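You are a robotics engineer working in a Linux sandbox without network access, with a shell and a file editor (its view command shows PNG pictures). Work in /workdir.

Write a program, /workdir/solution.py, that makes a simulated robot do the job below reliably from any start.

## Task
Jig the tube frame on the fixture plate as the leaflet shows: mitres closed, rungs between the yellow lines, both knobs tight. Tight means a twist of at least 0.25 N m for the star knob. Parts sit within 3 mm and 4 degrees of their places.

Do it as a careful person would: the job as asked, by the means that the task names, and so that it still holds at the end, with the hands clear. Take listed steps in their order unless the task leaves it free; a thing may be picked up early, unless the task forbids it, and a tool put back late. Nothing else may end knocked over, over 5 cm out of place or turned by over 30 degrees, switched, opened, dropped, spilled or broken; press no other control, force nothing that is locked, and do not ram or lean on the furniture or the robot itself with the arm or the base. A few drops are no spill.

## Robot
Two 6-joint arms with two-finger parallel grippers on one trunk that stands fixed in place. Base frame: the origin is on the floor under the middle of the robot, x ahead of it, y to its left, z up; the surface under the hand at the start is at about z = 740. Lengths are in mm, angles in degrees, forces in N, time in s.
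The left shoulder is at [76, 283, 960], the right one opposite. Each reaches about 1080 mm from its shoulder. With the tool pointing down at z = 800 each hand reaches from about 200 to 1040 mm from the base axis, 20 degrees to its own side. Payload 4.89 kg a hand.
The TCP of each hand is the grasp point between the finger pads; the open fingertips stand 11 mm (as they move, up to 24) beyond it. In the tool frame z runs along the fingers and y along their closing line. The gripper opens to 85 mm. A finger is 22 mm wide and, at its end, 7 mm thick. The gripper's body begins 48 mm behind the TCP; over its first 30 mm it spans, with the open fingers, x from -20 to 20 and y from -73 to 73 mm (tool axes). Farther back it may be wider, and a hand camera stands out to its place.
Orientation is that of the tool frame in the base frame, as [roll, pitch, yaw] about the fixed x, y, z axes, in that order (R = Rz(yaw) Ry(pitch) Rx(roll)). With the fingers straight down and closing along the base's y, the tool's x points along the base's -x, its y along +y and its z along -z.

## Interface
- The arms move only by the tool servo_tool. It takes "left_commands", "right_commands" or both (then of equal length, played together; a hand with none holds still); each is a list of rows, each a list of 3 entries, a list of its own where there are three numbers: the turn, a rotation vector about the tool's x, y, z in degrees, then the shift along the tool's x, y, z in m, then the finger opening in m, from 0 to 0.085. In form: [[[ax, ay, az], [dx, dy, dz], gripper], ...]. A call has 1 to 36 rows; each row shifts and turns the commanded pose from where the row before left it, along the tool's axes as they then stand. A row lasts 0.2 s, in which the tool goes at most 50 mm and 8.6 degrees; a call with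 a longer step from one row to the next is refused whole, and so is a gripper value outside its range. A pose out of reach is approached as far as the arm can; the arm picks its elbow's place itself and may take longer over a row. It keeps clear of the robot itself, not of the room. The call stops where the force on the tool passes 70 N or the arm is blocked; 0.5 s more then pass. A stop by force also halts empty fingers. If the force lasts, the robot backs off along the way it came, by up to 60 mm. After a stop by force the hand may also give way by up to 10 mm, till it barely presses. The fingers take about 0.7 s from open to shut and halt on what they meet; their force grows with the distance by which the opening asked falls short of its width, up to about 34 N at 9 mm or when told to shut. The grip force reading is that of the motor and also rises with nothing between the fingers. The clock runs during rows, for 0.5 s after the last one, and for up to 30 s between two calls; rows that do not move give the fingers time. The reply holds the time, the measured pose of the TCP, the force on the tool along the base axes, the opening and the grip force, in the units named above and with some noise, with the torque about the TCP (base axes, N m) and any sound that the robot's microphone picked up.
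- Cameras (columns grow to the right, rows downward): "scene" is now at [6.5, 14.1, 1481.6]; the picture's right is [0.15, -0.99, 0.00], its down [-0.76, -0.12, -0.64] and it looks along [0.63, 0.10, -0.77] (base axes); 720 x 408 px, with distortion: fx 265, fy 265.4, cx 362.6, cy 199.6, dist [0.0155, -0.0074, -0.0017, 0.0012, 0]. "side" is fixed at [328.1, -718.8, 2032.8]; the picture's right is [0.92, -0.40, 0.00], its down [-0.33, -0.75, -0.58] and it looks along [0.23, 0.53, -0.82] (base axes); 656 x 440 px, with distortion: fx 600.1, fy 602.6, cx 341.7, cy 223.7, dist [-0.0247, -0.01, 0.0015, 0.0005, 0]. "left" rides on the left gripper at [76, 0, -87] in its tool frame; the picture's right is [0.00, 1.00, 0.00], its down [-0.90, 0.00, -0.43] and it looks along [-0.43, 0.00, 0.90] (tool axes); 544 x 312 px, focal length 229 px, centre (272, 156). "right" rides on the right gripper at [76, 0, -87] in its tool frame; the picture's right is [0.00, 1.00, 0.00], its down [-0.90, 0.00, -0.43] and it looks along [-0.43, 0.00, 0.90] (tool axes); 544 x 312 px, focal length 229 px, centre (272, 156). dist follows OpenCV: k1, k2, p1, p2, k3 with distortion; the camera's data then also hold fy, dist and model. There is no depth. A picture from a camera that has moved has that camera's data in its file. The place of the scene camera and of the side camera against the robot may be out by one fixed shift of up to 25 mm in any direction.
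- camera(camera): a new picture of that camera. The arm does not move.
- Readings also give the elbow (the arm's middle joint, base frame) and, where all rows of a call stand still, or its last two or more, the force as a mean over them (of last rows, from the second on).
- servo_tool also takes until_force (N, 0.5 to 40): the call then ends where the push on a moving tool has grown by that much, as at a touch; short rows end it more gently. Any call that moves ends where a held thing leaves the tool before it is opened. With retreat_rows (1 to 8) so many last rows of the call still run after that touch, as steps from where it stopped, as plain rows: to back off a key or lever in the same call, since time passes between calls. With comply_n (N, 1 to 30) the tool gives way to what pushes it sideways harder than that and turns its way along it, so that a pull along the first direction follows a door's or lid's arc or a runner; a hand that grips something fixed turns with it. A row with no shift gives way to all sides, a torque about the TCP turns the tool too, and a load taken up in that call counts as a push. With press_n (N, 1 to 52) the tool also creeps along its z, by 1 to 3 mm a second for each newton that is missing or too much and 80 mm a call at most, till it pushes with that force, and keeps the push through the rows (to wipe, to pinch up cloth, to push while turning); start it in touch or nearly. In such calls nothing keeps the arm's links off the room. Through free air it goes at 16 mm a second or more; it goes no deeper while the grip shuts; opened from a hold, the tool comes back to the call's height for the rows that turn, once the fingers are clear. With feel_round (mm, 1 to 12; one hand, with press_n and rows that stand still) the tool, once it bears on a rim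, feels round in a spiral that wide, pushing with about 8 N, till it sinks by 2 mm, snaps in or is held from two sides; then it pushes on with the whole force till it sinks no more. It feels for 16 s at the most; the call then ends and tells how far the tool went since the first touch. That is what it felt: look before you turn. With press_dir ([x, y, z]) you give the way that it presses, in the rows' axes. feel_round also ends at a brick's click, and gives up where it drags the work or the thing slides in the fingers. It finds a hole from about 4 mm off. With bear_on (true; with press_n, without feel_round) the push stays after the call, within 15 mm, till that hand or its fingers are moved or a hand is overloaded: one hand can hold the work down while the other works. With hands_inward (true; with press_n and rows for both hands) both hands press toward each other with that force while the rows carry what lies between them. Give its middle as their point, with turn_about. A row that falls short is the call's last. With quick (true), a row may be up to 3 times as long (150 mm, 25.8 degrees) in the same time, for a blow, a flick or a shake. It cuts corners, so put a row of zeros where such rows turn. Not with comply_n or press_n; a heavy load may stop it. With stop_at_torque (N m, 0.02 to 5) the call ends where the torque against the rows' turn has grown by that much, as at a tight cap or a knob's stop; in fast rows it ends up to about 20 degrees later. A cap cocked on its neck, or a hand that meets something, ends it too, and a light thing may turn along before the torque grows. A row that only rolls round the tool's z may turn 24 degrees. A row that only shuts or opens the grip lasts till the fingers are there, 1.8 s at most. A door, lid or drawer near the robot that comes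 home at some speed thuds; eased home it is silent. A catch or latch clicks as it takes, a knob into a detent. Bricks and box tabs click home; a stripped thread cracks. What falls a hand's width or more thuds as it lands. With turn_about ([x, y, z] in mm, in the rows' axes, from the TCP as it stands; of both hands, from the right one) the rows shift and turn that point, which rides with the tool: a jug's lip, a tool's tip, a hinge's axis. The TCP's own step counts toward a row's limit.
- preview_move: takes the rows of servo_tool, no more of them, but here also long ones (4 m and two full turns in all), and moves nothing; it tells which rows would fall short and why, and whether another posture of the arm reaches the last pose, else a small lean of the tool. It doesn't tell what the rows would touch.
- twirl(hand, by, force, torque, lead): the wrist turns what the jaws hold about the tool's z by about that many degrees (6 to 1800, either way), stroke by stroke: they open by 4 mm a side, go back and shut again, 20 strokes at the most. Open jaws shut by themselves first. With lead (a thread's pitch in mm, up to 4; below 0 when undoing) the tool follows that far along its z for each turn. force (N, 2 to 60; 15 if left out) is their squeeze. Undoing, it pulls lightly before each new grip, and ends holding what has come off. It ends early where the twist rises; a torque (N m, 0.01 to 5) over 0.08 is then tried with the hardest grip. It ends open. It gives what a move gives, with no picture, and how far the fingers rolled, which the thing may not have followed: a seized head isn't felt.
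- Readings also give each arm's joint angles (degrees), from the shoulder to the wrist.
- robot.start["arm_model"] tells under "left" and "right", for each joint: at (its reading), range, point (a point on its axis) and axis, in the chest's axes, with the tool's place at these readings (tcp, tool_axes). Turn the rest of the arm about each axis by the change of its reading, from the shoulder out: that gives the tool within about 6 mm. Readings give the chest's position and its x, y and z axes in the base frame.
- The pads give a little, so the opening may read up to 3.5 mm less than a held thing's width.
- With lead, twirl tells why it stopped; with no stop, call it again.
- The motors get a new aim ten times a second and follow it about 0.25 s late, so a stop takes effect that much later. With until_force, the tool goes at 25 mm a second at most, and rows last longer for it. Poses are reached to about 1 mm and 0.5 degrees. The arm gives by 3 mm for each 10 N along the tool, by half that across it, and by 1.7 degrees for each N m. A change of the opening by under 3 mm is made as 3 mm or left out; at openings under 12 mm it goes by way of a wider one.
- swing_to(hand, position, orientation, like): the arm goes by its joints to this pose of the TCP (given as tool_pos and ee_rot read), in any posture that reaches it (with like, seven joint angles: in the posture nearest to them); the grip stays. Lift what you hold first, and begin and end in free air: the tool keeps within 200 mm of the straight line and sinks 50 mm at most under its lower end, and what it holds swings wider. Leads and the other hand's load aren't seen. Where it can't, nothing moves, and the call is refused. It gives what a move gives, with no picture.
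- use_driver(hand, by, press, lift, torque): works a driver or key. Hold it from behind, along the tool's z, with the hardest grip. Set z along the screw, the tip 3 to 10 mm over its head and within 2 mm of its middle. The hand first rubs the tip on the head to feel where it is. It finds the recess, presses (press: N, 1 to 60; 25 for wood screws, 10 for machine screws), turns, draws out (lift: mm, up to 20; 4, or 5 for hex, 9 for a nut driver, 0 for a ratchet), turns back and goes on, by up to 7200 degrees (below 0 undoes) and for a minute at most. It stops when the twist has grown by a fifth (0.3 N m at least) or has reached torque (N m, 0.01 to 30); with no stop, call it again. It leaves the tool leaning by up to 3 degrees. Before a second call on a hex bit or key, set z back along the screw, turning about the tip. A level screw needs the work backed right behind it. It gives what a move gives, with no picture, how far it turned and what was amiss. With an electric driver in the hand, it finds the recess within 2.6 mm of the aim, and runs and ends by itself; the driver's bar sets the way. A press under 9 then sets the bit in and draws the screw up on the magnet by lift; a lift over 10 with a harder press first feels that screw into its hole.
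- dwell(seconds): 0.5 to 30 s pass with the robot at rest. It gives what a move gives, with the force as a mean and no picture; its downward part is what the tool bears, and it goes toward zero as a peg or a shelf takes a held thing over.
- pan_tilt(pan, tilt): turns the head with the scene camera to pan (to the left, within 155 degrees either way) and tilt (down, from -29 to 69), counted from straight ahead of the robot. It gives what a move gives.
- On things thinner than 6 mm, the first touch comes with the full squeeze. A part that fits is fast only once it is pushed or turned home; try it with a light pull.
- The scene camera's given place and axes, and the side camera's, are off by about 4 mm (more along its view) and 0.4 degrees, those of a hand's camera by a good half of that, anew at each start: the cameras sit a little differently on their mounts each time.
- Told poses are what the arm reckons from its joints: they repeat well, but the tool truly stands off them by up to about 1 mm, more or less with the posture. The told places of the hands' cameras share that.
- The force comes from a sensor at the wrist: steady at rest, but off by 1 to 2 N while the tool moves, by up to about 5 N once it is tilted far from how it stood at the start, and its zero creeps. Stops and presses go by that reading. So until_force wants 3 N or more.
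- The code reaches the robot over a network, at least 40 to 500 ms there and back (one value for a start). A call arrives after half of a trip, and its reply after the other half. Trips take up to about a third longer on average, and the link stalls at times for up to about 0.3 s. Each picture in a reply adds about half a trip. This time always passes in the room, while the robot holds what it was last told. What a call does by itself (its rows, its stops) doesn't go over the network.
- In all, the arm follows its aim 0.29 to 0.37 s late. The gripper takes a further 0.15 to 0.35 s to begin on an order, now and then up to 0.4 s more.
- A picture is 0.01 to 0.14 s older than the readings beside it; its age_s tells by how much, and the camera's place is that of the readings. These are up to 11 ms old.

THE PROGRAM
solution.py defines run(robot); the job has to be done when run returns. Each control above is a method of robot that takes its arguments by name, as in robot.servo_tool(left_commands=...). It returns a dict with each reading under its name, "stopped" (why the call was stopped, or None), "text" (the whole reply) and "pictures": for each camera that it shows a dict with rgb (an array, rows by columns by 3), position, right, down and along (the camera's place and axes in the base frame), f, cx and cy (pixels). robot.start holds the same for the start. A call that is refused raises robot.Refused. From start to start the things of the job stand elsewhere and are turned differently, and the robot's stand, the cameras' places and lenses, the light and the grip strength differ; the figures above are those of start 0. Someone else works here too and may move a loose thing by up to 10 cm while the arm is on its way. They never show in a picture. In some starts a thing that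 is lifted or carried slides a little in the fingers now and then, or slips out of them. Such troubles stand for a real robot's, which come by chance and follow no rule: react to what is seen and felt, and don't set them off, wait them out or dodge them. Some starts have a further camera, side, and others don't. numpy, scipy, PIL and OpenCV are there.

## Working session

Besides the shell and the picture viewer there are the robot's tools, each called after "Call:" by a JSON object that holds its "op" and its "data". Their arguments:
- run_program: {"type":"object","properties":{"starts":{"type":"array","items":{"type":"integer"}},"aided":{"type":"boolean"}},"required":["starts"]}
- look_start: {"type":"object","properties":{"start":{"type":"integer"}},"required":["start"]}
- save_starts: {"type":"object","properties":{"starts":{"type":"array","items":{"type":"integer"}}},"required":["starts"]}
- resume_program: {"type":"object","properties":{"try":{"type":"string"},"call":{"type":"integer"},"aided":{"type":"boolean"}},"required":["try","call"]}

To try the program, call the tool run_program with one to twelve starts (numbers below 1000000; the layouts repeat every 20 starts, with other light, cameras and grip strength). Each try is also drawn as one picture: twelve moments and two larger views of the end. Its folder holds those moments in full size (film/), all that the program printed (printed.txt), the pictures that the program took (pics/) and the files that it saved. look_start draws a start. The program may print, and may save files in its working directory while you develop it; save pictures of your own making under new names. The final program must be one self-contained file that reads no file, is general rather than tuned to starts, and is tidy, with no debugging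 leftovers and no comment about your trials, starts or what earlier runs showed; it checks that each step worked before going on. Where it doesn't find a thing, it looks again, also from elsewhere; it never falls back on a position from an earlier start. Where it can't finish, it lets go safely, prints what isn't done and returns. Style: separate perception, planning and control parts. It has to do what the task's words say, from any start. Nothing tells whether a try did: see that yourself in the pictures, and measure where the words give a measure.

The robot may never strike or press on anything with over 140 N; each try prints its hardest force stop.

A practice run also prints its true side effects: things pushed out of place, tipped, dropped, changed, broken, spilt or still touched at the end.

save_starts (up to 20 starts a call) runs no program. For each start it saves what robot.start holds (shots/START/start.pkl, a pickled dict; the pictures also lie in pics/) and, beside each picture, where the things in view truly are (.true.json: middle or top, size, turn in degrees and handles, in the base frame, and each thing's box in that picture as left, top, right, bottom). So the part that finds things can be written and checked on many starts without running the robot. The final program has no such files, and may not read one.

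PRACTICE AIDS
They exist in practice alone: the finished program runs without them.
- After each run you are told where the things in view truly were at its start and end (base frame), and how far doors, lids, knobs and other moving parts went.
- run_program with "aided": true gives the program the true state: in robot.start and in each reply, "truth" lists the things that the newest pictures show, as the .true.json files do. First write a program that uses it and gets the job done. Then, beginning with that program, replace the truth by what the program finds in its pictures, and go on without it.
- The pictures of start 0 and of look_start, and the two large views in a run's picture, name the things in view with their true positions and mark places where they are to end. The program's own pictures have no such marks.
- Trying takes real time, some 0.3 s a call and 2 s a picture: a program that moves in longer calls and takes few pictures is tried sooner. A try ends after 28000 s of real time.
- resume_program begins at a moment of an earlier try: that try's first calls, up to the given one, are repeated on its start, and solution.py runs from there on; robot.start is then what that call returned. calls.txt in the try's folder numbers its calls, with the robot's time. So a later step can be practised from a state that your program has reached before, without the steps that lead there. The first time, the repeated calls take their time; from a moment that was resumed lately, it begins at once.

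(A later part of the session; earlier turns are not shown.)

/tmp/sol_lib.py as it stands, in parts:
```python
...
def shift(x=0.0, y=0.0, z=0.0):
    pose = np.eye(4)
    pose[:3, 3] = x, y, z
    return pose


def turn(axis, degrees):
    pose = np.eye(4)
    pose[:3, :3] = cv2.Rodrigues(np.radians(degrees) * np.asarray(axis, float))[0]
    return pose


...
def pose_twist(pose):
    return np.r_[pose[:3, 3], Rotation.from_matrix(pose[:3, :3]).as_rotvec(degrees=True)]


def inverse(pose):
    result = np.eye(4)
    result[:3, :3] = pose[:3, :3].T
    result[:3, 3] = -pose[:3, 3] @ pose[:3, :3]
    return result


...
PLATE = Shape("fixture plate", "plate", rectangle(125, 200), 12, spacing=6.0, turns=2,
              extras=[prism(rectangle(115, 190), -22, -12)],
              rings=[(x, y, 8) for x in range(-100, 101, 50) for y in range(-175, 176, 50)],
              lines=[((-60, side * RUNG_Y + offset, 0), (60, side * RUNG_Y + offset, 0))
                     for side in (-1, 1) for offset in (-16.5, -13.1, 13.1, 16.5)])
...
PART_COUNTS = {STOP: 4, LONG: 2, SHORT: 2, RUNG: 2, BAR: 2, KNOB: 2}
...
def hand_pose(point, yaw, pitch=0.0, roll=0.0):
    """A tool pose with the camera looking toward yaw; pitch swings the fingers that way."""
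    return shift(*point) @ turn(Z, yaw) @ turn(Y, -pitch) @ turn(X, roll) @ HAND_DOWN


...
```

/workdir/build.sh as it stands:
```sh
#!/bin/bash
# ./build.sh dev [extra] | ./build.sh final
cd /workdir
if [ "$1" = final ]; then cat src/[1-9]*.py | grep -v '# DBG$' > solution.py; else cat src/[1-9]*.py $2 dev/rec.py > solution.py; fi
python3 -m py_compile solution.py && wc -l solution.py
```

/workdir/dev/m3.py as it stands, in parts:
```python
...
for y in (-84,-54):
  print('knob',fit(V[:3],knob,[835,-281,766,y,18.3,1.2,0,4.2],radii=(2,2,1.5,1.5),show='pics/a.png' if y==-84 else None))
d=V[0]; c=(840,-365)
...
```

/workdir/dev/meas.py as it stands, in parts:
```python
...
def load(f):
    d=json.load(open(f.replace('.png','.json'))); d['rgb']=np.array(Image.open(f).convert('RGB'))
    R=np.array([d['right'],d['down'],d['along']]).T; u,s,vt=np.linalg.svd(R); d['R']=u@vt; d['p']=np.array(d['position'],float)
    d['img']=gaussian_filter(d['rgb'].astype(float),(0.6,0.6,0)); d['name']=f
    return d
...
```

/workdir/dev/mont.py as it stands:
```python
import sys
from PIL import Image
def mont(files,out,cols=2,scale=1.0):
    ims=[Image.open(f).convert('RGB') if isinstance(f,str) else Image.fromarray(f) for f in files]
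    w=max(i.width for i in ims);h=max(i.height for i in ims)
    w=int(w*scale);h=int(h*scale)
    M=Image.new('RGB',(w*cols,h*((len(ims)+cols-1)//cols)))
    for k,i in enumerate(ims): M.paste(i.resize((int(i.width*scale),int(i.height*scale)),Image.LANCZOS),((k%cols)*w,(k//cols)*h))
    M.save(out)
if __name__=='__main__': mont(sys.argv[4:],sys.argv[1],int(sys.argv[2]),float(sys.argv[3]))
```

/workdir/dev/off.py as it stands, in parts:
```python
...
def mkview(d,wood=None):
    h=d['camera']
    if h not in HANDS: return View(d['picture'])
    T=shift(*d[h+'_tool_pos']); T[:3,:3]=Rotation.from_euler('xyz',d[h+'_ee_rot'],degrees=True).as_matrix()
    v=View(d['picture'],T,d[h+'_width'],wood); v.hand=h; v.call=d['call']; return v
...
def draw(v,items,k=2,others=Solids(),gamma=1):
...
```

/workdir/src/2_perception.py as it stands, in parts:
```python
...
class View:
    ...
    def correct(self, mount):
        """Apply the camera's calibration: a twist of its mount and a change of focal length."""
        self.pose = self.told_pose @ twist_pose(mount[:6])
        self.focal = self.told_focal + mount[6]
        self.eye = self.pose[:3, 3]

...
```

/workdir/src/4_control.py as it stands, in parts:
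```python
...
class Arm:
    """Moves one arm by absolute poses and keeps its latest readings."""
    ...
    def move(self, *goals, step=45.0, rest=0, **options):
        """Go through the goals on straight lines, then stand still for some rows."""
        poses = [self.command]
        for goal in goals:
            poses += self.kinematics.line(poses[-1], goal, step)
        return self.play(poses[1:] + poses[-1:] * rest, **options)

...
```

Call:
{"op": "run_program", "data": {"starts": [0], "aided": true}}

```text
start 0: the program ran to its end; ended at 352 s after 177 calls; force stops 0; side effects: fj short1 is still touched; picture: runs/007_start0/film.png
truly, at the start (base frame, mm): corner stop middle [460.0, -152.0, 756.0], turned 140.0 degrees; corner stop middle [803.0, -384.0, 756.0], turned 123.0 degrees; corner stop middle [674.0, -358.0, 756.0], turned -150.0 degrees; corner stop middle [697.0, -221.0, 756.0], turned -77.0 degrees; long mitred tube middle [618.0, 286.0, 752.0], turned 3.0 degrees; short mitred tube middle [569.0, 422.0, 752.0], turned 3.0 degrees; square-cut rung middle [807.0, 421.0, 752.0], turned 9.0 degrees; red clamp bar middle [859.0, 147.0, 746.0], turned -94.0 degrees; long mitred tube middle [731.0, 359.0, 752.0], turned -4.0 degrees; short mitred tube middle [643.0, 518.0, 752.0], turned -14.0 degrees; square-cut rung middle [881.0, 484.0, 752.0], turned -13.0 degrees; red clamp bar middle [845.0, -55.0, 746.0], turned -90.0 degrees; star knob middle [783.0, -170.0, 753.0], turned -22.0 degrees; star knob middle [796.0, -268.0, 753.0], turned 60.0 degrees
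truly, at the end (base frame, mm): corner stop middle [600.0, 200.0, 766.0], turned 90.0 degrees; corner stop middle [750.0, -100.0, 766.0], turned -90.0 degrees; corner stop middle [600.0, -100.0, 766.0], turned -180.0 degrees; corner stop middle [750.0, 200.0, 766.0], turned 0.0 degrees; long mitred tube middle [600.0, 49.0, 774.0], turned -90.0 degrees; short mitred tube middle [569.0, 422.0, 752.0], turned 3.0 degrees; square-cut rung middle [807.0, 421.0, 752.0], turned 9.0 degrees; red clamp bar middle [859.0, 147.0, 746.0], turned -94.0 degrees; long mitred tube middle [750.0, 50.0, 774.0], turned 90.0 degrees; short mitred tube middle [680.0, -100.0, 799.0], turned 0.0 degrees; square-cut rung middle [881.0, 484.0, 752.0], turned -13.0 degrees; red clamp bar middle [845.0, -55.0, 746.0], turned -90.0 degrees; star knob middle [783.0, -170.0, 753.0], turned -22.0 degrees; star knob middle [796.0, -268.0, 753.0], turned 60.0 degrees; tube frame leaflet middle [1016.0, -38.0, 873.0], turned -89.0 degrees
 0.14  0.17 -0.24]
    stop gap -0.1 [-0.12  0.49 -0.53  0.05 -0.37  0.14] [-0.1  0.5  0.5] [-0.25  0.04 -0.02]
    confirm [ 0.22 -0.45  0.19] s1.00 w0.99 n242
[127] near long tube: left direct cost 1.0 [618. 287. 752.]
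    confirm [ 0.4  -0.45 -0.  ] s0.98 w0.94 n240
    closed w25.2 [-0.1 -0.1  0.1] [ 0.05 -0.19  0.04] [-0.15 -0.69 -0.18  0.1  -0.02 -0.29]
    held0 [ 0.64  0.23  2.21  0.04 -0.72  0.23] s0.94 w0.85 n107
    held1 [ 0.34  0.12 -0.31  0.02 -0.37  0.3 ] s0.99 w0.98 n105 w25.2 [-0.1  0.1 -1.4] [ 0.08 -0.02  0.  ]
    plate [ 0.23 -0.27 -0.01  0.01  0.02 -0.02] s0.99 w0.99 n323
    settle [ 0.02  0.69 -0.65 -0.19  0.42  0.13] [ 0.02 -0.41  0.05  0.21 -0.28 -0.17] [ 0.41  0.09  0.05 -0.29  0.02 -0.17] [-0.88  0.09 -0.26  0.2   0.12  0.33]
    stop gap 0.8 [-0.4   0.08  0.95  0.21  0.18 -0.33] [0.5 0.  1.1] [ 0.02  0.   -0.01]
    confirm [-0.13  0.32 -0.17] s0.99 w0.97 n242
[144] right short tube: left direct cost 0.0 [642. 519. 752.]
    confirm [-0.38 -0.2  -0.17] s1.00 w1.00 n146
    closed w24.8 [ 0.3 -0.1  0.6] [ 0.05  0.03 -0.01] [ 0.18 -0.08  0.17  0.   -0.1   0.03]
    held0 [-0.22  0.48  0.79  0.12  0.01  0.05] s0.96 w0.93 n89
    held1 [ 4.89  0.17  0.49  0.03 -0.14 -0.04] s0.85 w0.84 n93 w24.8 [ 0.1 -0.2 -0.2] [ 0.04  0.03 -0.01]
    plate [-0.3   0.26  0.32  0.04  0.02  0.02] s0.99 w0.98 n375
    settle [ 0.   -0.18  1.44 -0.03  0.04 -0.17] [ 0.01 -0.18  0.44 -0.03  0.04 -0.17] [ 0.21  0.62 -0.66 -0.03  0.04 -0.17] [ 0.01 -0.48 -0.36 -0.03  0.04  0.33]
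    stop gap 24.5 [-0.91  0.83 24.57 -0.03  0.36 -0.23] [ 0.  -0.1 -0.5] [ 0.02  0.01 -0.03]
    held1 [ 5.18 -0.06  0.51 -0.02 -0.98 -0.15] s0.86 w0.82 n91 w24.8 [-0.1 -0.4 -0.3] [ 0.05 -0.01 -0.01]
    plate [-0.16  0.06  0.04  0.03  0.01  0.  ] s0.99 w0.97 n369
    settle [ 0.28  0.19  0.83 -0.29  0.2   0.2 ] [0.2  0.29 0.03 0.21 0.21 0.2 ] [ 0.41  0.19 -0.77  0.12 -0.3  -0.3 ] [-0.61 -0.61  0.61 -0.18  0.2  -0.  ]
    stop gap 23.5 [-0.8   0.65 23.5  -0.18  0.1   0.1 ] [ 0.4 -0.8 -0.5] [ 0.12  0.07 -0.01]
    held1 [ 4.73  0.02  0.45 -0.   -2.23 -0.16] s0.86 w0.79 n89 w24.8 [ 0.3 -0.1 -0.7] [ 0.02  0.06 -0.02]
    plate [-0.15  0.03  0.29  0.03  0.02  0.02] s0.99 w0.96 n371
    settle [ 0.23  0.5  -0.68  0.23  0.06 -0.09] [ 0.31  0.4  -0.07 -0.37  0.16 -0.09] [ 0.2  -0.5   0.12  0.21  0.16  0.51] [-0.62 -0.4   0.49  0.13 -0.34 -0.09]
    stop gap 23.7 [-0.83 -0.07 23.85  0.03  0.54  0.19] [ 0.1 -0.5 -0.5] [ 0.09  0.02 -0.01]
  TROUBLE it doesn't go in
Not done: it doesn't go in
```

```bash
cd /workdir; cat runs/007_start0/printed.txt | head -75 | cut -c1-200
```

```text
right [ 0.6  -2.35  3.84  0.01 -0.05 -0.07 -0.32] [675.26  50.39 761.57] 0.36
left [ 0.7  -1.3   1.34 -0.11  0.17  0.09  0.01] [674.93  50.34 761.35] 0.31
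  found corner stop [(array([ 460., -152.]), 0.91), (array([ 803., -384.]), 0.88), (array([ 675., -359.]), 0.87), (array([ 697., -221.]), 0.87)]
  found long tube [(array([731., 360.]), 0.99), (array([618., 287.]), 0.86)]
  found short tube [(array([569., 423.]), 1.0), (array([642., 519.]), 1.0)]
  found rung [(array([807., 421.]), 0.96), (array([881., 484.]), 0.89)]
  found clamp bar [(array([859., 147.]), 0.99), (array([845., -55.]), 0.96)]
  found star knob [(array([ 796., -268.]), 0.89)]
[40] near right corner stop: right direct cost 0.0 [ 675. -359.  755.]
    confirm [0.12 0.05 0.  ] s0.79 w0.00 n217
    closed w24.0 [-0.2 -0.1 -0.1] [ 0.03 -0.06  0.01] [-0.29 -0.08  0.34  0.2  -0.   -0.31]
    held0 [-0.66 -0.54  0.37  0.27  0.66  0.27] s0.81 w0.00 n191
    held1 [-0.26  0.26  0.28 -0.07 -0.59  0.16] s0.81 w0.00 n191 w24.0 [-0.3  0.  -1.5] [-0.03 -0.08  0.02]
    plate [ 0.24  0.41  0.48  0.05 -0.04  0.05] s0.82 w0.42 n297
    settle [ 0.18 -0.24  0.27  0.18 -0.15 -0.15] [ 0.19  0.36 -0.13 -0.12  0.45 -0.15] [-0.01 -0.14 -0.43 -0.13 -0.15  0.35] [ 0.08  0.06  0.57 -0.12 -0.15 -0.15]
    stop gap 0.1 [ 0.15 -0.2   0.01  0.12 -0.25  0.15] [-1.5  0.9 -0.7] [-0.16 -0.23  0.01]
    confirm [ 0.12 -0.21  0.25] s0.85 w0.00 n188
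[58] far right corner stop: right direct cost 0.0 [ 803. -384.  755.]
    confirm [0.09 0.27 0.01] s0.80 w0.00 n217
    closed w24.0 [-0.6  0.8  0.4] [-0.06 -0.1   0.  ] [-0.51  0.    0.6  -0.    0.2   0.12]
    held0 [ 0.33  0.55  0.34 -0.06 -1.   -0.21] s0.65 w0.00 n190
    held1 [ 0.88 -0.46  0.24 -0.06 -0.33 -0.05] s0.78 w0.00 n192 w24.0 [-0.3 -0.1 -0.6] [ 0.03 -0.08  0.01]
    plate [ 0.15 -0.07  0.3   0.01  0.02 -0.  ] s0.89 w0.54 n207
    settle [ 0.12  0.15  0.38 -0.04  0.18 -0.2 ] [ 0.12  0.15 -0.02  0.05  0.08  0.3 ] [ 0.12 -0.15  0.68  0.06  0.08 -0.2 ] [ 0.12  0.35 -0.02 -0.15  0.08  0.1 ]
    stop gap -0.4 [ 0.16  0.21 -0.34  0.15  0.08 -0.1 ] [-0.7  0.  -0.6] [ 0.03 -0.13  0.01]
    confirm [-0.06  0.27  0.01] s0.84 w0.14 n198
[75] near left corner stop: left direct cost 0.0 [ 460. -152.  756.]
    confirm [-0.33  0.41  0.18] s0.80 w0.00 n217
    closed w24.0 [-0.6 -0.2 -0.1] [-0.02 -0.02 -0.01] [ 0.14  0.32 -0.55  0.1   0.1  -0.06]
    held0 [-0.81  0.21  1.65  0.24  0.63  0.17] s0.78 w0.00 n192
    held1 [-0.48 -0.08  1.19  0.07 -0.33  0.16] s0.86 w0.00 n192 w24.0 [ 0.   0.3 -2.3] [-0.06  0.01  0.  ]
    plate [ 0.37 -0.35 -0.07 -0.    0.01  0.01] s1.00 w0.99 n244
    settle [ 1.04 -0.23  0.95  0.36 -0.02  0.41] [-0.06 -0.34  0.24 -0.14  0.08 -0.09] [ 0.04 -0.14  0.14 -0.14  0.08 -0.09] [ 0.04  0.36  0.14 -0.14 -0.02 -0.09]
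    stop gap 0.3 [ 0.05 -0.26  0.29  0.14  0.08  0.09] [-0.4  0.2 -1.8] [-0.04 -0.04 -0.02]
    confirm [0.18 0.26 0.05] s0.81 w0.00 n188
[93] far left corner stop: left direct cost 3.9 [ 697. -221.  755.]
    confirm [-0.02  0.12 -0.12] s0.99 w0.95 n165
    closed w24.0 [-0.1  0.   0.3] [0.03 0.02 0.  ] [-0.55  0.5  -0.23 -0.04 -0.1   0.28]
    held0 [-1.2   0.16  4.47 -0.12 -3.4  -0.09] s0.66 w0.00 n191
    held1 [ 0.33 -0.29  1.41 -0.15 -0.05 -0.16] s0.84 w0.00 n192 w24.0 [ 0.3  0.2 -1.8] [-0.05  0.02  0.  ]
    plate [ 0.15 -0.25  0.42 -0.03  0.02  0.03] s0.96 w0.89 n155
    settle [ 0.65  1.32  0.96  0.4  -0.11  0.12] [ 0.01 -0.58  0.47 -0.19 -0.12  0.02] [-0.21  0.32 -0.78 -0.09  0.28  0.02] [-0.2   0.22 -0.17  0.3  -0.31  0.12]
    stop gap -0.7 [-0.31 -0.02 -0.83  0.31 -0.31 -0.07] [ 0.  -0.5 -2. ] [-0.01 -0.03  0.  ]
    confirm [-0.62 -0.2  -0.25] s1.00 w1.00 n145
[110] far long tube: left direct cost 0.0 [731. 360. 752.]
    confirm [-0.33  0.02  0.04] s1.00 w0.99 n242
    closed w25.2 [ 0.2 -0.2  0.5] [ 0.   -0.12 -0.05] [-0.8   0.7   0.21 -0.2  -0.2  -0.15]
    held0 [0.98 0.09 0.07 0.02 0.03 0.23] s1.00 w1.00 n107
    held1 [ 0.91 -0.31  0.1  -0.06  0.88  0.21] s0.97 w0.92 n108 w25.2 [ 0.2  0.2 -1.2] [-0.12  0.02  0.  ]
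    plate [-0.3  -0.26  0.48 -0.01  0.01 -0.  ] s0.93 w0.74 n393
    settle [ 0.27 -0.73  0.63  0.34 -0.33 -0.34] [ 0.15  0.07  0.13 -0.15 -0.03  0.16] [ 0.25 -0.03 -0.37 -0.15 -0.03  0.16] [-0.14 -0.13  0.43  0.14  0.17 -0.24]
    stop gap -0.1 [-0.12  0.49 -0.53  0.05 -0.37  0.14] [-0.1  0.5  0.5] [-0.25  0.04 -0.02]
    confirm [ 0.22 -0.45  0.19] s1.00 w0.99 n242
[127] near long tube: left direct cost 1.0 [618. 287. 752.]
    confirm [ 0.4  -0.45 -0.  ] s0.98 w0.94 n240
    closed w25.2 [-0.1 -0.1  0.1] [ 0.05 -0.19  0.04] [-0.15 -0.69 -0.18  0.1  -0.02 -0.29]
    held0 [ 0.64  0.23  2.21  0.04 -0.72  0.23] s0.94 w0.85 n107
    held1 [ 0.34  0.12 -0.31  0.02 -0.37  0.3 ] s0.99 w0.98 n105 w25.2 [-0.1  0.1 -1.4] [ 0.08 -0.02  0.  ]
    plate [ 0.23 -0.27 -0.01  0.01  0.02 -0.02] s0.99 w0.99 n323
    settle [ 0.02  0.69 -0.65 -0.19  0.42  0.13] [ 0.02 -0.41  0.05  0.21 -0.28 -0.17] [ 0.41  0.09  0.05 -0.29  0.02 -0.17] [-0.88  0.09 -0.26  0.2   0.12  0.33]
    stop gap 0.8 [-0.4   0.08  0.95  0.21  0.18 -0.33] [0.5 0.  1.1] [ 0.02  0.   -0.01]
    confirm [-0.13  0.32 -0.17] s0.99 w0.97 n242
[144] right short tube: left direct cost 0.0 [642. 519. 752.]
    confirm [-0.38 -0.2  -0.17] s1.00 w1.00 n146
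    closed w24.8 [ 0.3 -0.1  0.6] [ 0.05  0.03 -0.01] [ 0.18 -0.08  0.17  0.   -0.1   0.03]
    held0 [-0.22  0.48  0.79  0.12  0.01  0.05] s0.96 w0.93 n89
    held1 [ 4.89  0.17  0.49  0.03 -0.14 -0.04] s0.85 w0.84 n93 w24.8 [ 0.1 -0.2 -0.2] [ 0.04  0.03 -0.01]
    plate [-0.3   0.26  0.32  0.04  0.02  0.02] s0.99 w0.98 n375
    settle [ 0.   -0.18  1.44 -0.03  0.04 -0.17] [ 0.01 -0.18  0.44 -0.03  0.04 -0.17] [ 0.21  0.62 -0.66 -0.03  0.04 -0.17] [ 0.01 -0.48 -0.36 -0.03  0.04  0.33]
    stop gap 24.5 [-0.91  0.83 24.57 -0.03  0.36 -0.23] [ 0.  -0.1 -0.5] [ 0.02  0.01 -0.03]
    held1 [ 5.18 -0.06  0.51 -0.02 -0.98 -0.15] s0.86 w0.82 n91 w24.8 [-0.1 -0.4 -0.3] [ 0.05 -0.01 -0.01]
    plate [-0.16  0.06  0.04  0.03  0.01  0.  ] s0.99 w0.97 n369
    settle [ 0.28  0.19  0.83 -0.29  0.2   0.2 ] [0.2  0.29 0.03 0.21 0.21 0.2 ] [ 0.41  0.19 -0.77  0.12 -0.3  -0.3 ] [-0.61 -0.61  0.61 -0.18  0.2  -0.  ]
    stop gap 23.5 [-0.8   0.65 23.5  -0.18  0.1   0.1 ] [ 0.4 -0.8 -0.5] [ 0.12  0.07 -0.01]
    held1 [ 4.73  0.02  0.45 -0.   -2.23 -0.16] s0.86 w0.79 n89 w24.8 [ 0.3 -0.1 -0.7] [ 0.02  0.06 -0.02]
```

View /workdir/runs/007_start0/film.png

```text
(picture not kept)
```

```bash
cd /workdir && cat > dev/show.py <<'E'
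from off import *
# show.py run call call ... -> pics/a.png
run=sys.argv[1]; D=pickle.load(open(f'runs/{run}/shots.pkl','rb'))
calls=[int(c) for c in sys.argv[3:]]
if not calls: print([(d['call'],d['camera'][0]) for d in D['shots']]); sys.exit()
k=float(sys.argv[2]); ims=[]
for c in calls:
    d=min(D['shots'],key=lambda d:abs(d['call']-c)); v=mkview(d)
    if 'mount' in d: v.correct(d['mount'])
    items=[({s.name:s for s in list(PART_COUNTS)+[PLATE]}[n],p) for n,p in d.get('fits',[])]
    im=draw(v,items,k); cv2.putText(im,str(d['call']),(5,20),0,.7,(255,255,0),2); ims.append(im)
mont(ims,'pics/a.png',max(1,min(len(ims),int(1700/(544*k)))))
E
python3 dev/show.py 007_start0 1; python3 dev/show.py 007_start0 1.5 45 47 149 151 115 117
```

```text
[(3, 's'), (5, 'r'), (7, 'r'), (9, 'r'), (11, 'r'), (13, 'r'), (15, 'r'), (17, 'r'), (19, 'r'), (21, 'r'), (24, 'l'), (26, 'l'), (28, 'l'), (30, 'l'), (32, 'l'), (34, 'l'), (36, 'l'), (38, 'l'), (40, 'l'), (43, 'r'), (47, 'r'), (49, 'r'), (58, 'r'), (60, 'r'), (64, 'r'), (66, 'r'), (75, 'r'), (78, 'l'), (82, 'l'), (84, 'l'), (93, 'l'), (95, 'l'), (99, 'l'), (101, 'l'), (110, 'l'), (112, 'l'), (116, 'l'), (118, 'l'), (127, 'l'), (129, 'l'), (133, 'l'), (135, 'l'), (144, 'l'), (146, 'l'), (150, 'l'), (152, 'l'), (159, 'l'), (161, 'l'), (168, 'l'), (170, 'l'), (177, 'l')]
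```

View /workdir/pics/a.png

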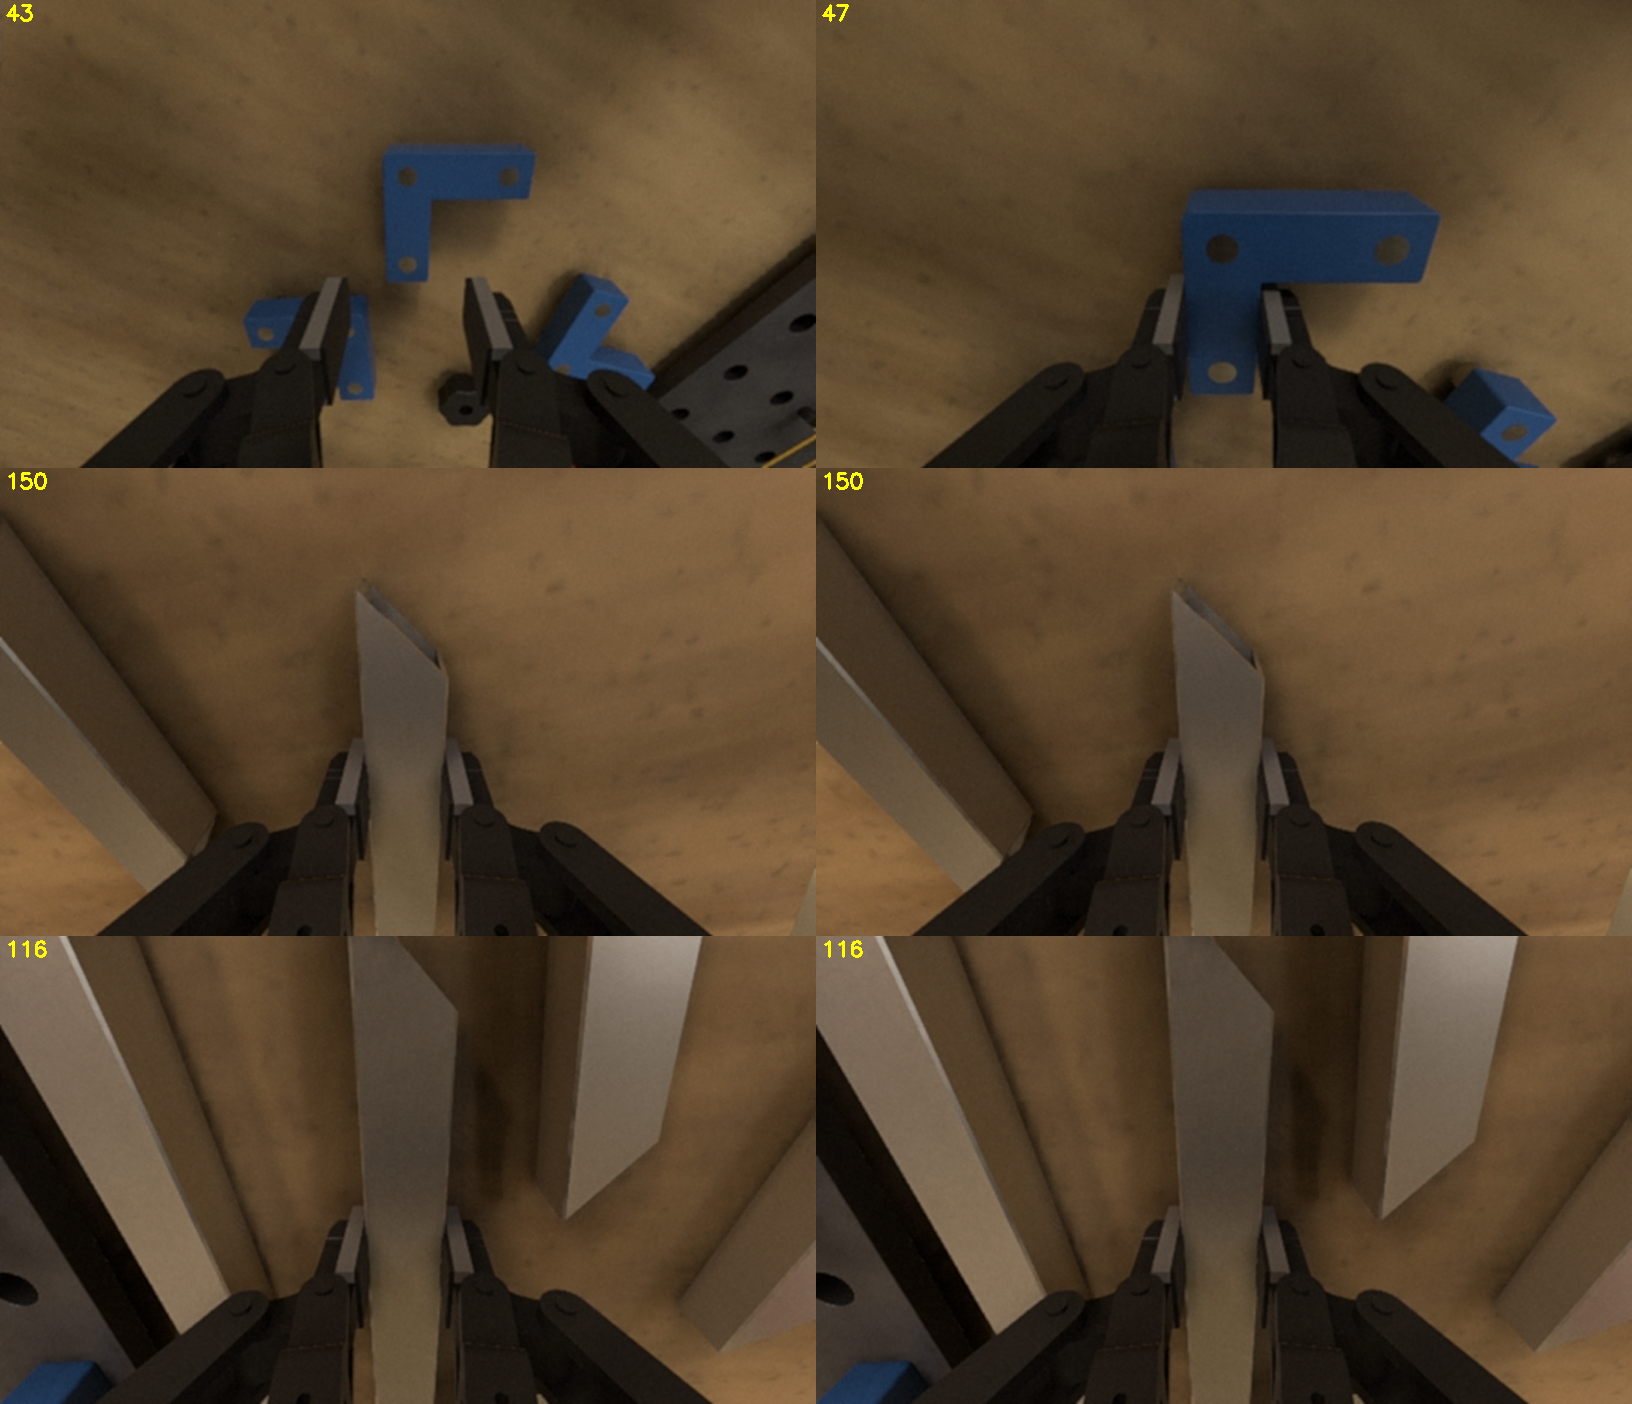

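```bash
cd /workdir && cat >> dev/rec.py <<'E'
_fit_shape = fit_shape
def fit_shape(shape, pose, views, others, spread, frame=None, **kw):
    fit = _fit_shape(shape, pose, views, others, spread, frame, **kw)
    if len(views) == 1 and hasattr(views[0], '_shot'):
        d = views[0]._shot
        d.setdefault('fits', []).append((shape.name, fit.pose))
        d.setdefault('inputs', []).append((shape.name, pose, others.blocks, spread, frame, kw))
    return fit
_look = Arm.look
def _look2(self):
    view = _look(self); view._shot = _rec.shots[-1]; view._shot['mount'] = self.mount; view._shot['wood'] = view.wood
    return view
Arm.look = _look2
E
python3 dev/show.py 007_start0 1.5 152 161 118 135 66 144
```

```text
(no output)
```

View /workdir/pics/a.png

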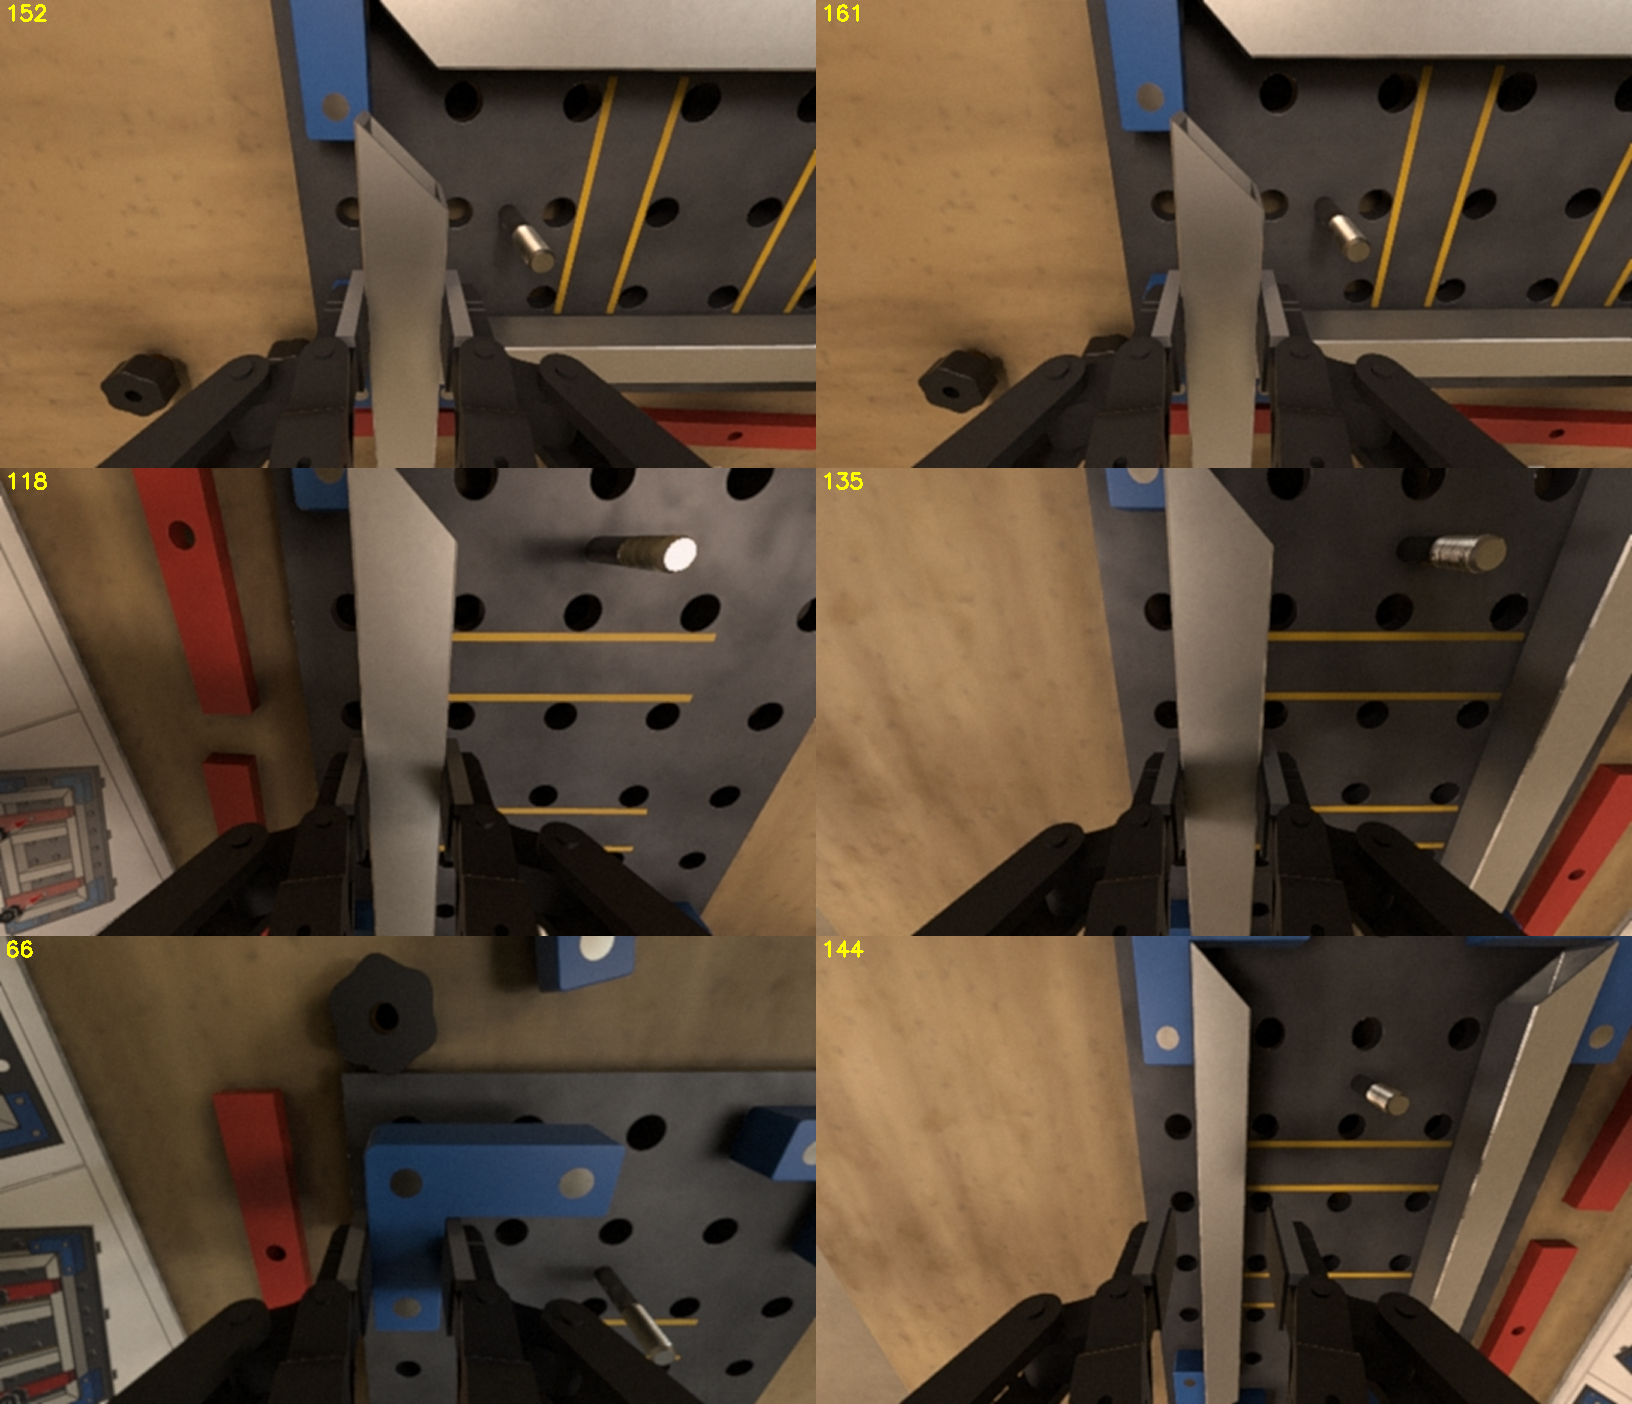

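```bash
cd /workdir && python3 - <<'E'
import pickle
D=pickle.load(open('runs/007_start0/shots.pkl','rb'))
for d in D['shots'][1:]:
    h=d['camera']; print(d['call'],d[h+'_tool_pos'],d[h+'_ee_rot'],d[h+'_joint angles'])
E
```

```text
5 [687.1, 10.1, 974.8] [-180.0, -7.9, 179.9] [23.3, 42.6, 0.0, 54.0, 89.4, 86.9, 23.1]
7 [649.8, -4.9, 894.7] [180.0, -0.1, -99.8] [24.5, 36.5, 0.0, 78.3, 114.7, 90.1, -55.7]
9 [582.0, -9.7, 867.8] [179.8, 14.9, -180.0] [29.1, 28.8, 0.0, 101.5, 143.6, 97.0, 28.3]
11 [625.4, 10.3, 888.1] [-179.9, -15.2, 99.9] [21.3, 33.3, 0.0, 87.2, 123.5, 75.1, 101.8]
13 [856.4, -70.7, 973.9] [180.0, 0.0, -180.0] [14.8, 60.6, 0.0, 22.5, 83.0, 90.0, 14.8]
15 [734.9, -222.2, 980.8] [179.9, -11.9, -89.8] [9.4, 32.3, 0.0, 72.1, 102.4, 101.7, -80.6]
17 [715.6, -413.0, 981.0] [180.0, -12.0, -89.9] [-6.8, 24.3, 0.0, 85.3, 111.1, 101.9, -97.0]
19 [562.1, -279.6, 980.7] [179.9, -11.8, -179.7] [0.7, 12.0, 0.0, 98.5, 98.7, 89.8, 0.4]
21 [883.7, -328.0, 988.5] [180.0, -5.0, -180.0] [-2.9, 55.3, 0.0, 29.5, 79.7, 90.2, -2.9]
24 [678.5, 90.2, 974.3] [-179.9, -8.1, -180.0] [16.2, 33.9, 0.0, 68.7, 94.9, 87.6, 16.1]
26 [648.6, 103.9, 895.3] [-179.8, 0.0, 100.1] [16.6, 30.0, 0.0, 89.1, 118.9, 89.9, -63.3]
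28 [581.1, 108.5, 867.7] [-179.9, 14.9, -179.9] [20.2, 22.4, 0.0, 112.2, 148.8, 95.0, 19.6]
30 [624.5, 89.0, 888.1] [179.8, -15.0, -100.2] [12.9, 27.4, 0.0, 96.2, 124.0, 75.0, 92.7]
32 [861.1, 170.4, 974.1] [180.0, 0.1, 179.9] [8.1, 52.3, 0.0, 38.3, 90.7, 90.0, 8.0]
34 [735.0, 324.2, 980.0] [-179.9, -11.9, 90.1] [1.0, 28.6, 0.0, 78.6, 106.9, 101.9, -88.9]
36 [714.8, 514.4, 980.8] [-179.9, -11.9, 90.1] [-15.7, 24.4, 0.0, 85.8, 113.3, 101.4, -105.8]
38 [561.6, 380.5, 980.2] [179.9, -11.8, -179.9] [-9.9, 9.8, 0.0, 101.3, 99.5, 92.1, -9.6]
40 [883.1, 430.9, 988.5] [179.8, -4.9, -180.0] [-9.8, 53.7, 0.0, 32.5, 81.3, 91.1, -9.7]
43 [690.0, -377.8, 853.0] [-179.9, 0.0, -150.0] [-8.4, 28.8, 0.0, 98.4, 127.3, 90.1, -38.3]
47 [690.1, -378.5, 777.8] [-179.8, 0.0, -149.6] [-8.5, 35.7, 0.0, 101.0, 136.8, 90.1, -38.9]
49 [602.9, -124.9, 815.3] [-179.9, 0.0, -179.7] [16.0, 30.8, 0.0, 102.4, 133.1, 90.1, 15.7]
58 [602.9, -124.7, 864.3] [-179.8, -0.6, -179.6] [16.0, 26.6, 0.0, 99.8, 125.9, 90.0, 15.7]
60 [783.2, -400.5, 853.6] [-179.5, 0.2, 122.7] [-9.0, 39.5, 0.0, 79.8, 119.1, 90.5, 48.3]
64 [784.6, -400.6, 777.5] [-180.0, -0.2, 122.8] [-9.2, 45.3, 0.0, 82.2, 127.4, 89.9, 48.1]
66 [774.8, -97.0, 815.1] [179.9, 0.0, -90.2] [14.5, 49.7, 0.0, 67.3, 116.9, 90.0, -75.3]
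75 [774.2, -96.7, 863.5] [179.9, -0.4, -90.1] [14.6, 46.7, 0.0, 65.0, 111.6, 90.3, -75.3]
78 [444.8, -172.3, 851.1] [179.9, -0.3, 139.5] [46.1, 37.6, 0.0, 83.6, 120.9, 90.1, 5.6]
82 [446.3, -172.5, 778.7] [-179.9, -0.1, 139.8] [45.9, 43.3, 0.0, 86.1, 129.3, 89.9, 5.7]
84 [574.5, 198.3, 814.2] [-179.7, -0.3, 89.8] [9.6, 25.0, 0.0, 112.3, 137.0, 90.3, -80.6]
93 [575.3, 197.1, 864.5] [179.8, -0.4, 90.3] [9.7, 20.0, 0.0, 110.2, 130.3, 90.4, -79.9]
95 [697.1, -245.7, 853.5] [180.0, -7.9, 13.4] [39.6, 71.7, 0.0, 19.5, 96.0, 96.3, -127.3]
99 [696.5, -247.2, 779.5] [-180.0, -7.9, 12.9] [39.7, 74.3, 0.0, 25.2, 104.3, 96.3, -127.7]
101 [776.1, 195.4, 815.6] [-179.9, -8.0, 89.8] [9.7, 46.7, 0.0, 73.0, 118.2, 97.9, -80.4]
110 [774.9, 194.0, 866.0] [-179.6, -7.7, 89.8] [9.7, 43.4, 0.0, 70.7, 112.3, 97.5, -80.3]
112 [666.8, 363.2, 844.7] [179.8, 0.2, 176.5] [-7.3, 27.1, 0.0, 102.9, 130.2, 90.2, -10.8]
116 [669.2, 364.4, 768.7] [179.8, 0.2, 176.4] [-7.4, 34.7, 0.0, 104.9, 139.9, 90.2, -11.0]
118 [750.0, 22.1, 825.8] [-179.5, 0.0, -90.0] [20.3, 50.4, 0.0, 64.3, 115.2, 90.2, 110.4]
127 [749.7, -11.7, 865.9] [-179.9, 0.5, -89.6] [22.7, 50.9, 0.0, 57.0, 107.8, 90.5, 113.1]
129 [554.9, 283.3, 844.2] [179.8, 0.0, -177.2] [0.4, 16.7, 0.0, 119.0, 135.7, 90.2, 3.2]
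133 [554.9, 283.2, 769.1] [-179.9, 0.0, -176.8] [0.3, 25.9, 0.0, 121.8, 147.7, 89.9, 3.5]
135 [599.7, 78.0, 826.8] [179.7, -0.1, 90.2] [20.3, 31.8, 0.0, 98.3, 130.4, 90.2, -69.5]
144 [600.0, 112.2, 866.3] [-179.8, -0.2, 90.0] [17.3, 26.7, 0.0, 99.3, 125.9, 90.1, -72.7]
146 [619.1, 524.1, 845.6] [179.7, 0.0, 165.8] [-24.1, 22.6, 0.0, 110.0, 132.8, 90.2, -38.3]
150 [621.2, 524.1, 768.9] [180.0, 0.1, 165.5] [-24.1, 31.0, 0.0, 112.1, 143.2, 89.9, -38.7]
152 [688.1, -99.5, 830.3] [179.8, 0.3, -179.8] [30.2, 53.0, 0.0, 58.6, 111.6, 90.3, 30.4]
159 [658.6, -100.4, 815.6] [179.9, 0.2, 179.8] [31.3, 50.7, 0.0, 65.3, 116.1, 90.2, 31.1]
161 [692.2, -99.1, 831.4] [-180.0, -0.2, 179.7] [29.9, 53.4, 0.0, 57.4, 110.7, 89.8, 29.7]
168 [658.9, -100.3, 814.3] [179.8, -0.9, 180.0] [31.2, 51.2, 0.0, 64.3, 114.7, 89.7, 31.2]
170 [692.7, -99.2, 831.8] [180.0, -1.2, -180.0] [29.8, 53.9, 0.0, 56.2, 109.1, 89.4, 29.7]
177 [658.5, -99.7, 814.6] [-180.0, -1.7, -179.9] [31.0, 51.3, 0.0, 63.8, 113.7, 89.1, 31.0]
```

```bash
cd /workdir && cat > dev/t_steps.py <<'E'


def run(robot):
    a = Arm(robot, 'right')
    base = hand_pose((780, -150, 900), 40)
    a.move(base, rest=2)
    def show(tag): print(tag, pose_twist(a.pose @ inverse(a.command))[3:], (a.pose - a.command)[:3, 3], a.pose[:3, 3], _rec.last['right_ee_rot'], _rec.last['right_joint angles'])
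    for i in range(4):
        a.move(a.command); show('zero')
    for i in range(12):
        a.move(shift(0.2, 0, 0) @ a.command); show('x.2')
    for i in range(6):
        a.move(shift(-0.2, 0, 0) @ a.command); show('x-.2')
    for i in range(12):
        a.move(a.command @ turn(Z, 0.1)); show('yaw.1')
    for i in range(12):
        a.move(shift(0, 0, -1) @ a.command); show('z-1')
    for i in range(6):
        a.move(shift(0, 0, -5) @ a.command, step=1, until_force=5); show('z-5g')
E
./build.sh dev dev/t_steps.py
```

```text
1196 solution.py
```

Call:
{"op": "run_program", "data": {"starts": [0], "aided": true}}

```text
start 0: the program ran to its end; ended at 72 s after 53 calls; force stops 0; side effects: none; picture: runs/008_start0/film.png
truly, at the start (base frame, mm): corner stop middle [460.0, -152.0, 756.0], turned 140.0 degrees; corner stop middle [803.0, -384.0, 756.0], turned 123.0 degrees; corner stop middle [674.0, -358.0, 756.0], turned -150.0 degrees; corner stop middle [697.0, -221.0, 756.0], turned -77.0 degrees; long mitred tube middle [618.0, 286.0, 752.0], turned 3.0 degrees; short mitred tube middle [569.0, 422.0, 752.0], turned 3.0 degrees; square-cut rung middle [807.0, 421.0, 752.0], turned 9.0 degrees; red clamp bar middle [859.0, 147.0, 746.0], turned -94.0 degrees; long mitred tube middle [731.0, 359.0, 752.0], turned -4.0 degrees; short mitred tube middle [643.0, 518.0, 752.0], turned -14.0 degrees; square-cut rung middle [881.0, 484.0, 752.0], turned -13.0 degrees; red clamp bar middle [845.0, -55.0, 746.0], turned -90.0 degrees; star knob middle [783.0, -170.0, 753.0], turned -22.0 degrees; star knob middle [796.0, -268.0, 753.0], turned 60.0 degrees
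truly, at the end (base frame, mm): corner stop middle [460.0, -152.0, 756.0], turned 140.0 degrees; corner stop middle [803.0, -384.0, 756.0], turned 123.0 degrees; corner stop middle [674.0, -358.0, 756.0], turned -150.0 degrees; corner stop middle [697.0, -221.0, 756.0], turned -77.0 degrees; long mitred tube middle [618.0, 286.0, 752.0], turned 3.0 degrees; short mitred tube middle [569.0, 422.0, 752.0], turned 3.0 degrees; square-cut rung middle [807.0, 421.0, 752.0], turned 9.0 degrees; red clamp bar middle [859.0, 147.0, 746.0], turned -94.0 degrees; long mitred tube middle [731.0, 359.0, 752.0], turned -4.0 degrees; short mitred tube middle [643.0, 518.0, 752.0], turned -14.0 degrees; square-cut rung middle [881.0, 484.0, 752.0], turned -13.0 degrees; red clamp bar middle [845.0, -55.0, 746.0], turned -90.0 degrees; star knob middle [783.0, -170.0, 753.0], turned -22.0 degrees; star knob middle [796.0, -268.0, 753.0], turned 60.0 degrees; tube frame leaflet middle [1016.0, -38.0, 873.0], turned -89.0 degrees
10.6, 42.8, 0.0, 66.6, 109.5, 90.1, -28.4]
yaw.1 [-0.16 -0.13  0.2 ] [ 0.1  0.5 -0.1] [ 781.3 -149.5  899.9] [-179.8, 0.0, -141.0] [10.6, 42.8, 0.0, 66.6, 109.5, 90.1, -28.4]
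z-1 [-0.16 -0.13  0.2 ] [0.1 0.4 0. ] [ 781.3 -149.6  899. ] [-179.8, 0.0, -141.0] [10.6, 42.8, 0.0, 66.7, 109.6, 90.1, -28.4]
z-1 [-0.16 -0.13  0.2 ] [-0.   0.2  0. ] [ 781.2 -149.8  898. ] [-179.8, 0.0, -141.0] [10.6, 42.9, 0.0, 66.8, 109.7, 90.1, -28.4]
z-1 [-0.16 -0.13  0.2 ] [-0.   0.3 -0.1] [ 781.2 -149.7  896.9] [-179.8, 0.0, -141.0] [10.6, 42.9, 0.0, 66.8, 109.8, 90.1, -28.4]
z-1 [-0.16 -0.13  0.2 ] [-0.1  0.3  0. ] [ 781.1 -149.7  896. ] [-179.8, 0.0, -141.0] [10.6, 43.0, 0.0, 66.9, 110.0, 90.1, -28.4]
z-1 [-0.16 -0.13  0.2 ] [ 0.2  0.3 -0.2] [ 781.4 -149.7  894.8] [-179.8, 0.0, -141.0] [10.6, 43.0, 0.0, 67.0, 110.1, 90.1, -28.4]
z-1 [-0.16 -0.13  0.2 ] [ 0.1  0.3 -0.1] [ 781.3 -149.7  893.9] [-179.8, 0.0, -141.0] [10.6, 43.1, 0.0, 67.0, 110.2, 90.1, -28.4]
z-1 [-0.16 -0.13  0.2 ] [ 0.2  0.3 -0.3] [ 781.4 -149.7  892.7] [-179.8, 0.0, -141.0] [10.6, 43.1, 0.0, 67.1, 110.3, 90.1, -28.4]
z-1 [-0.16 -0.13  0.2 ] [ 0.2  0.5 -0.3] [ 781.4 -149.5  891.7] [-179.8, 0.0, -141.0] [10.6, 43.2, 0.0, 67.2, 110.4, 90.1, -28.4]
z-1 [-0.16 -0.13  0.2 ] [ 0.1  0.3 -0.2] [ 781.3 -149.7  890.8] [-179.8, 0.0, -141.0] [10.6, 43.2, 0.0, 67.3, 110.6, 90.1, -28.4]
z-1 [-0.16 -0.13  0.2 ] [-0.   0.5 -0.3] [ 781.2 -149.5  889.7] [-179.8, 0.0, -141.0] [10.6, 43.3, 0.0, 67.3, 110.7, 90.1, -28.4]
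z-1 [-0.16 -0.13  0.2 ] [ 0.1  0.3 -0.4] [ 781.3 -149.7  888.6] [-179.8, 0.0, -141.0] [10.6, 43.3, 0.0, 67.4, 110.8, 90.1, -28.4]
z-1 [-0.16 -0.13  0.2 ] [ 0.1  0.3 -0.4] [ 781.3 -149.7  887.6] [-179.8, 0.0, -141.0] [10.6, 43.4, 0.0, 67.4, 110.9, 90.1, -28.4]
z-5g [-0.16 -0.13  0.2 ] [0.1 0.3 0.5] [ 781.3 -149.7  883.5] [-179.8, 0.0, -141.0] [10.6, 43.6, 0.0, 67.7, 111.4, 90.1, -28.4]
z-5g [-0.16 -0.13  0.2 ] [0.2 0.3 0.5] [ 781.4 -149.7  878.5] [-179.8, 0.0, -141.0] [10.6, 43.9, 0.0, 68.0, 112.0, 90.1, -28.5]
z-5g [-0.16 -0.13  0.2 ] [0.4 0.3 0.9] [ 781.6 -149.7  873.9] [-179.8, 0.0, -141.0] [10.6, 44.1, 0.0, 68.3, 112.5, 90.1, -28.5]
z-5g [-0.16 -0.13  0.2 ] [0.4 0.2 1. ] [ 781.6 -149.8  869. ] [-179.8, 0.0, -141.0] [10.6, 44.4, 0.0, 68.5, 113.0, 90.1, -28.5]
z-5g [-0.16 -0.13  0.2 ] [0.2 0.2 1.2] [ 781.4 -149.8  864.2] [-179.8, 0.0, -141.0] [10.6, 44.7, 0.0, 68.8, 113.6, 90.1, -28.5]
z-5g [-0.16 -0.13  0.2 ] [0.1 0.4 1.4] [ 781.3 -149.6  859.4] [-179.8, 0.0, -141.0] [10.6, 45.0, 0.0, 69.1, 114.1, 90.1, -28.5]
```

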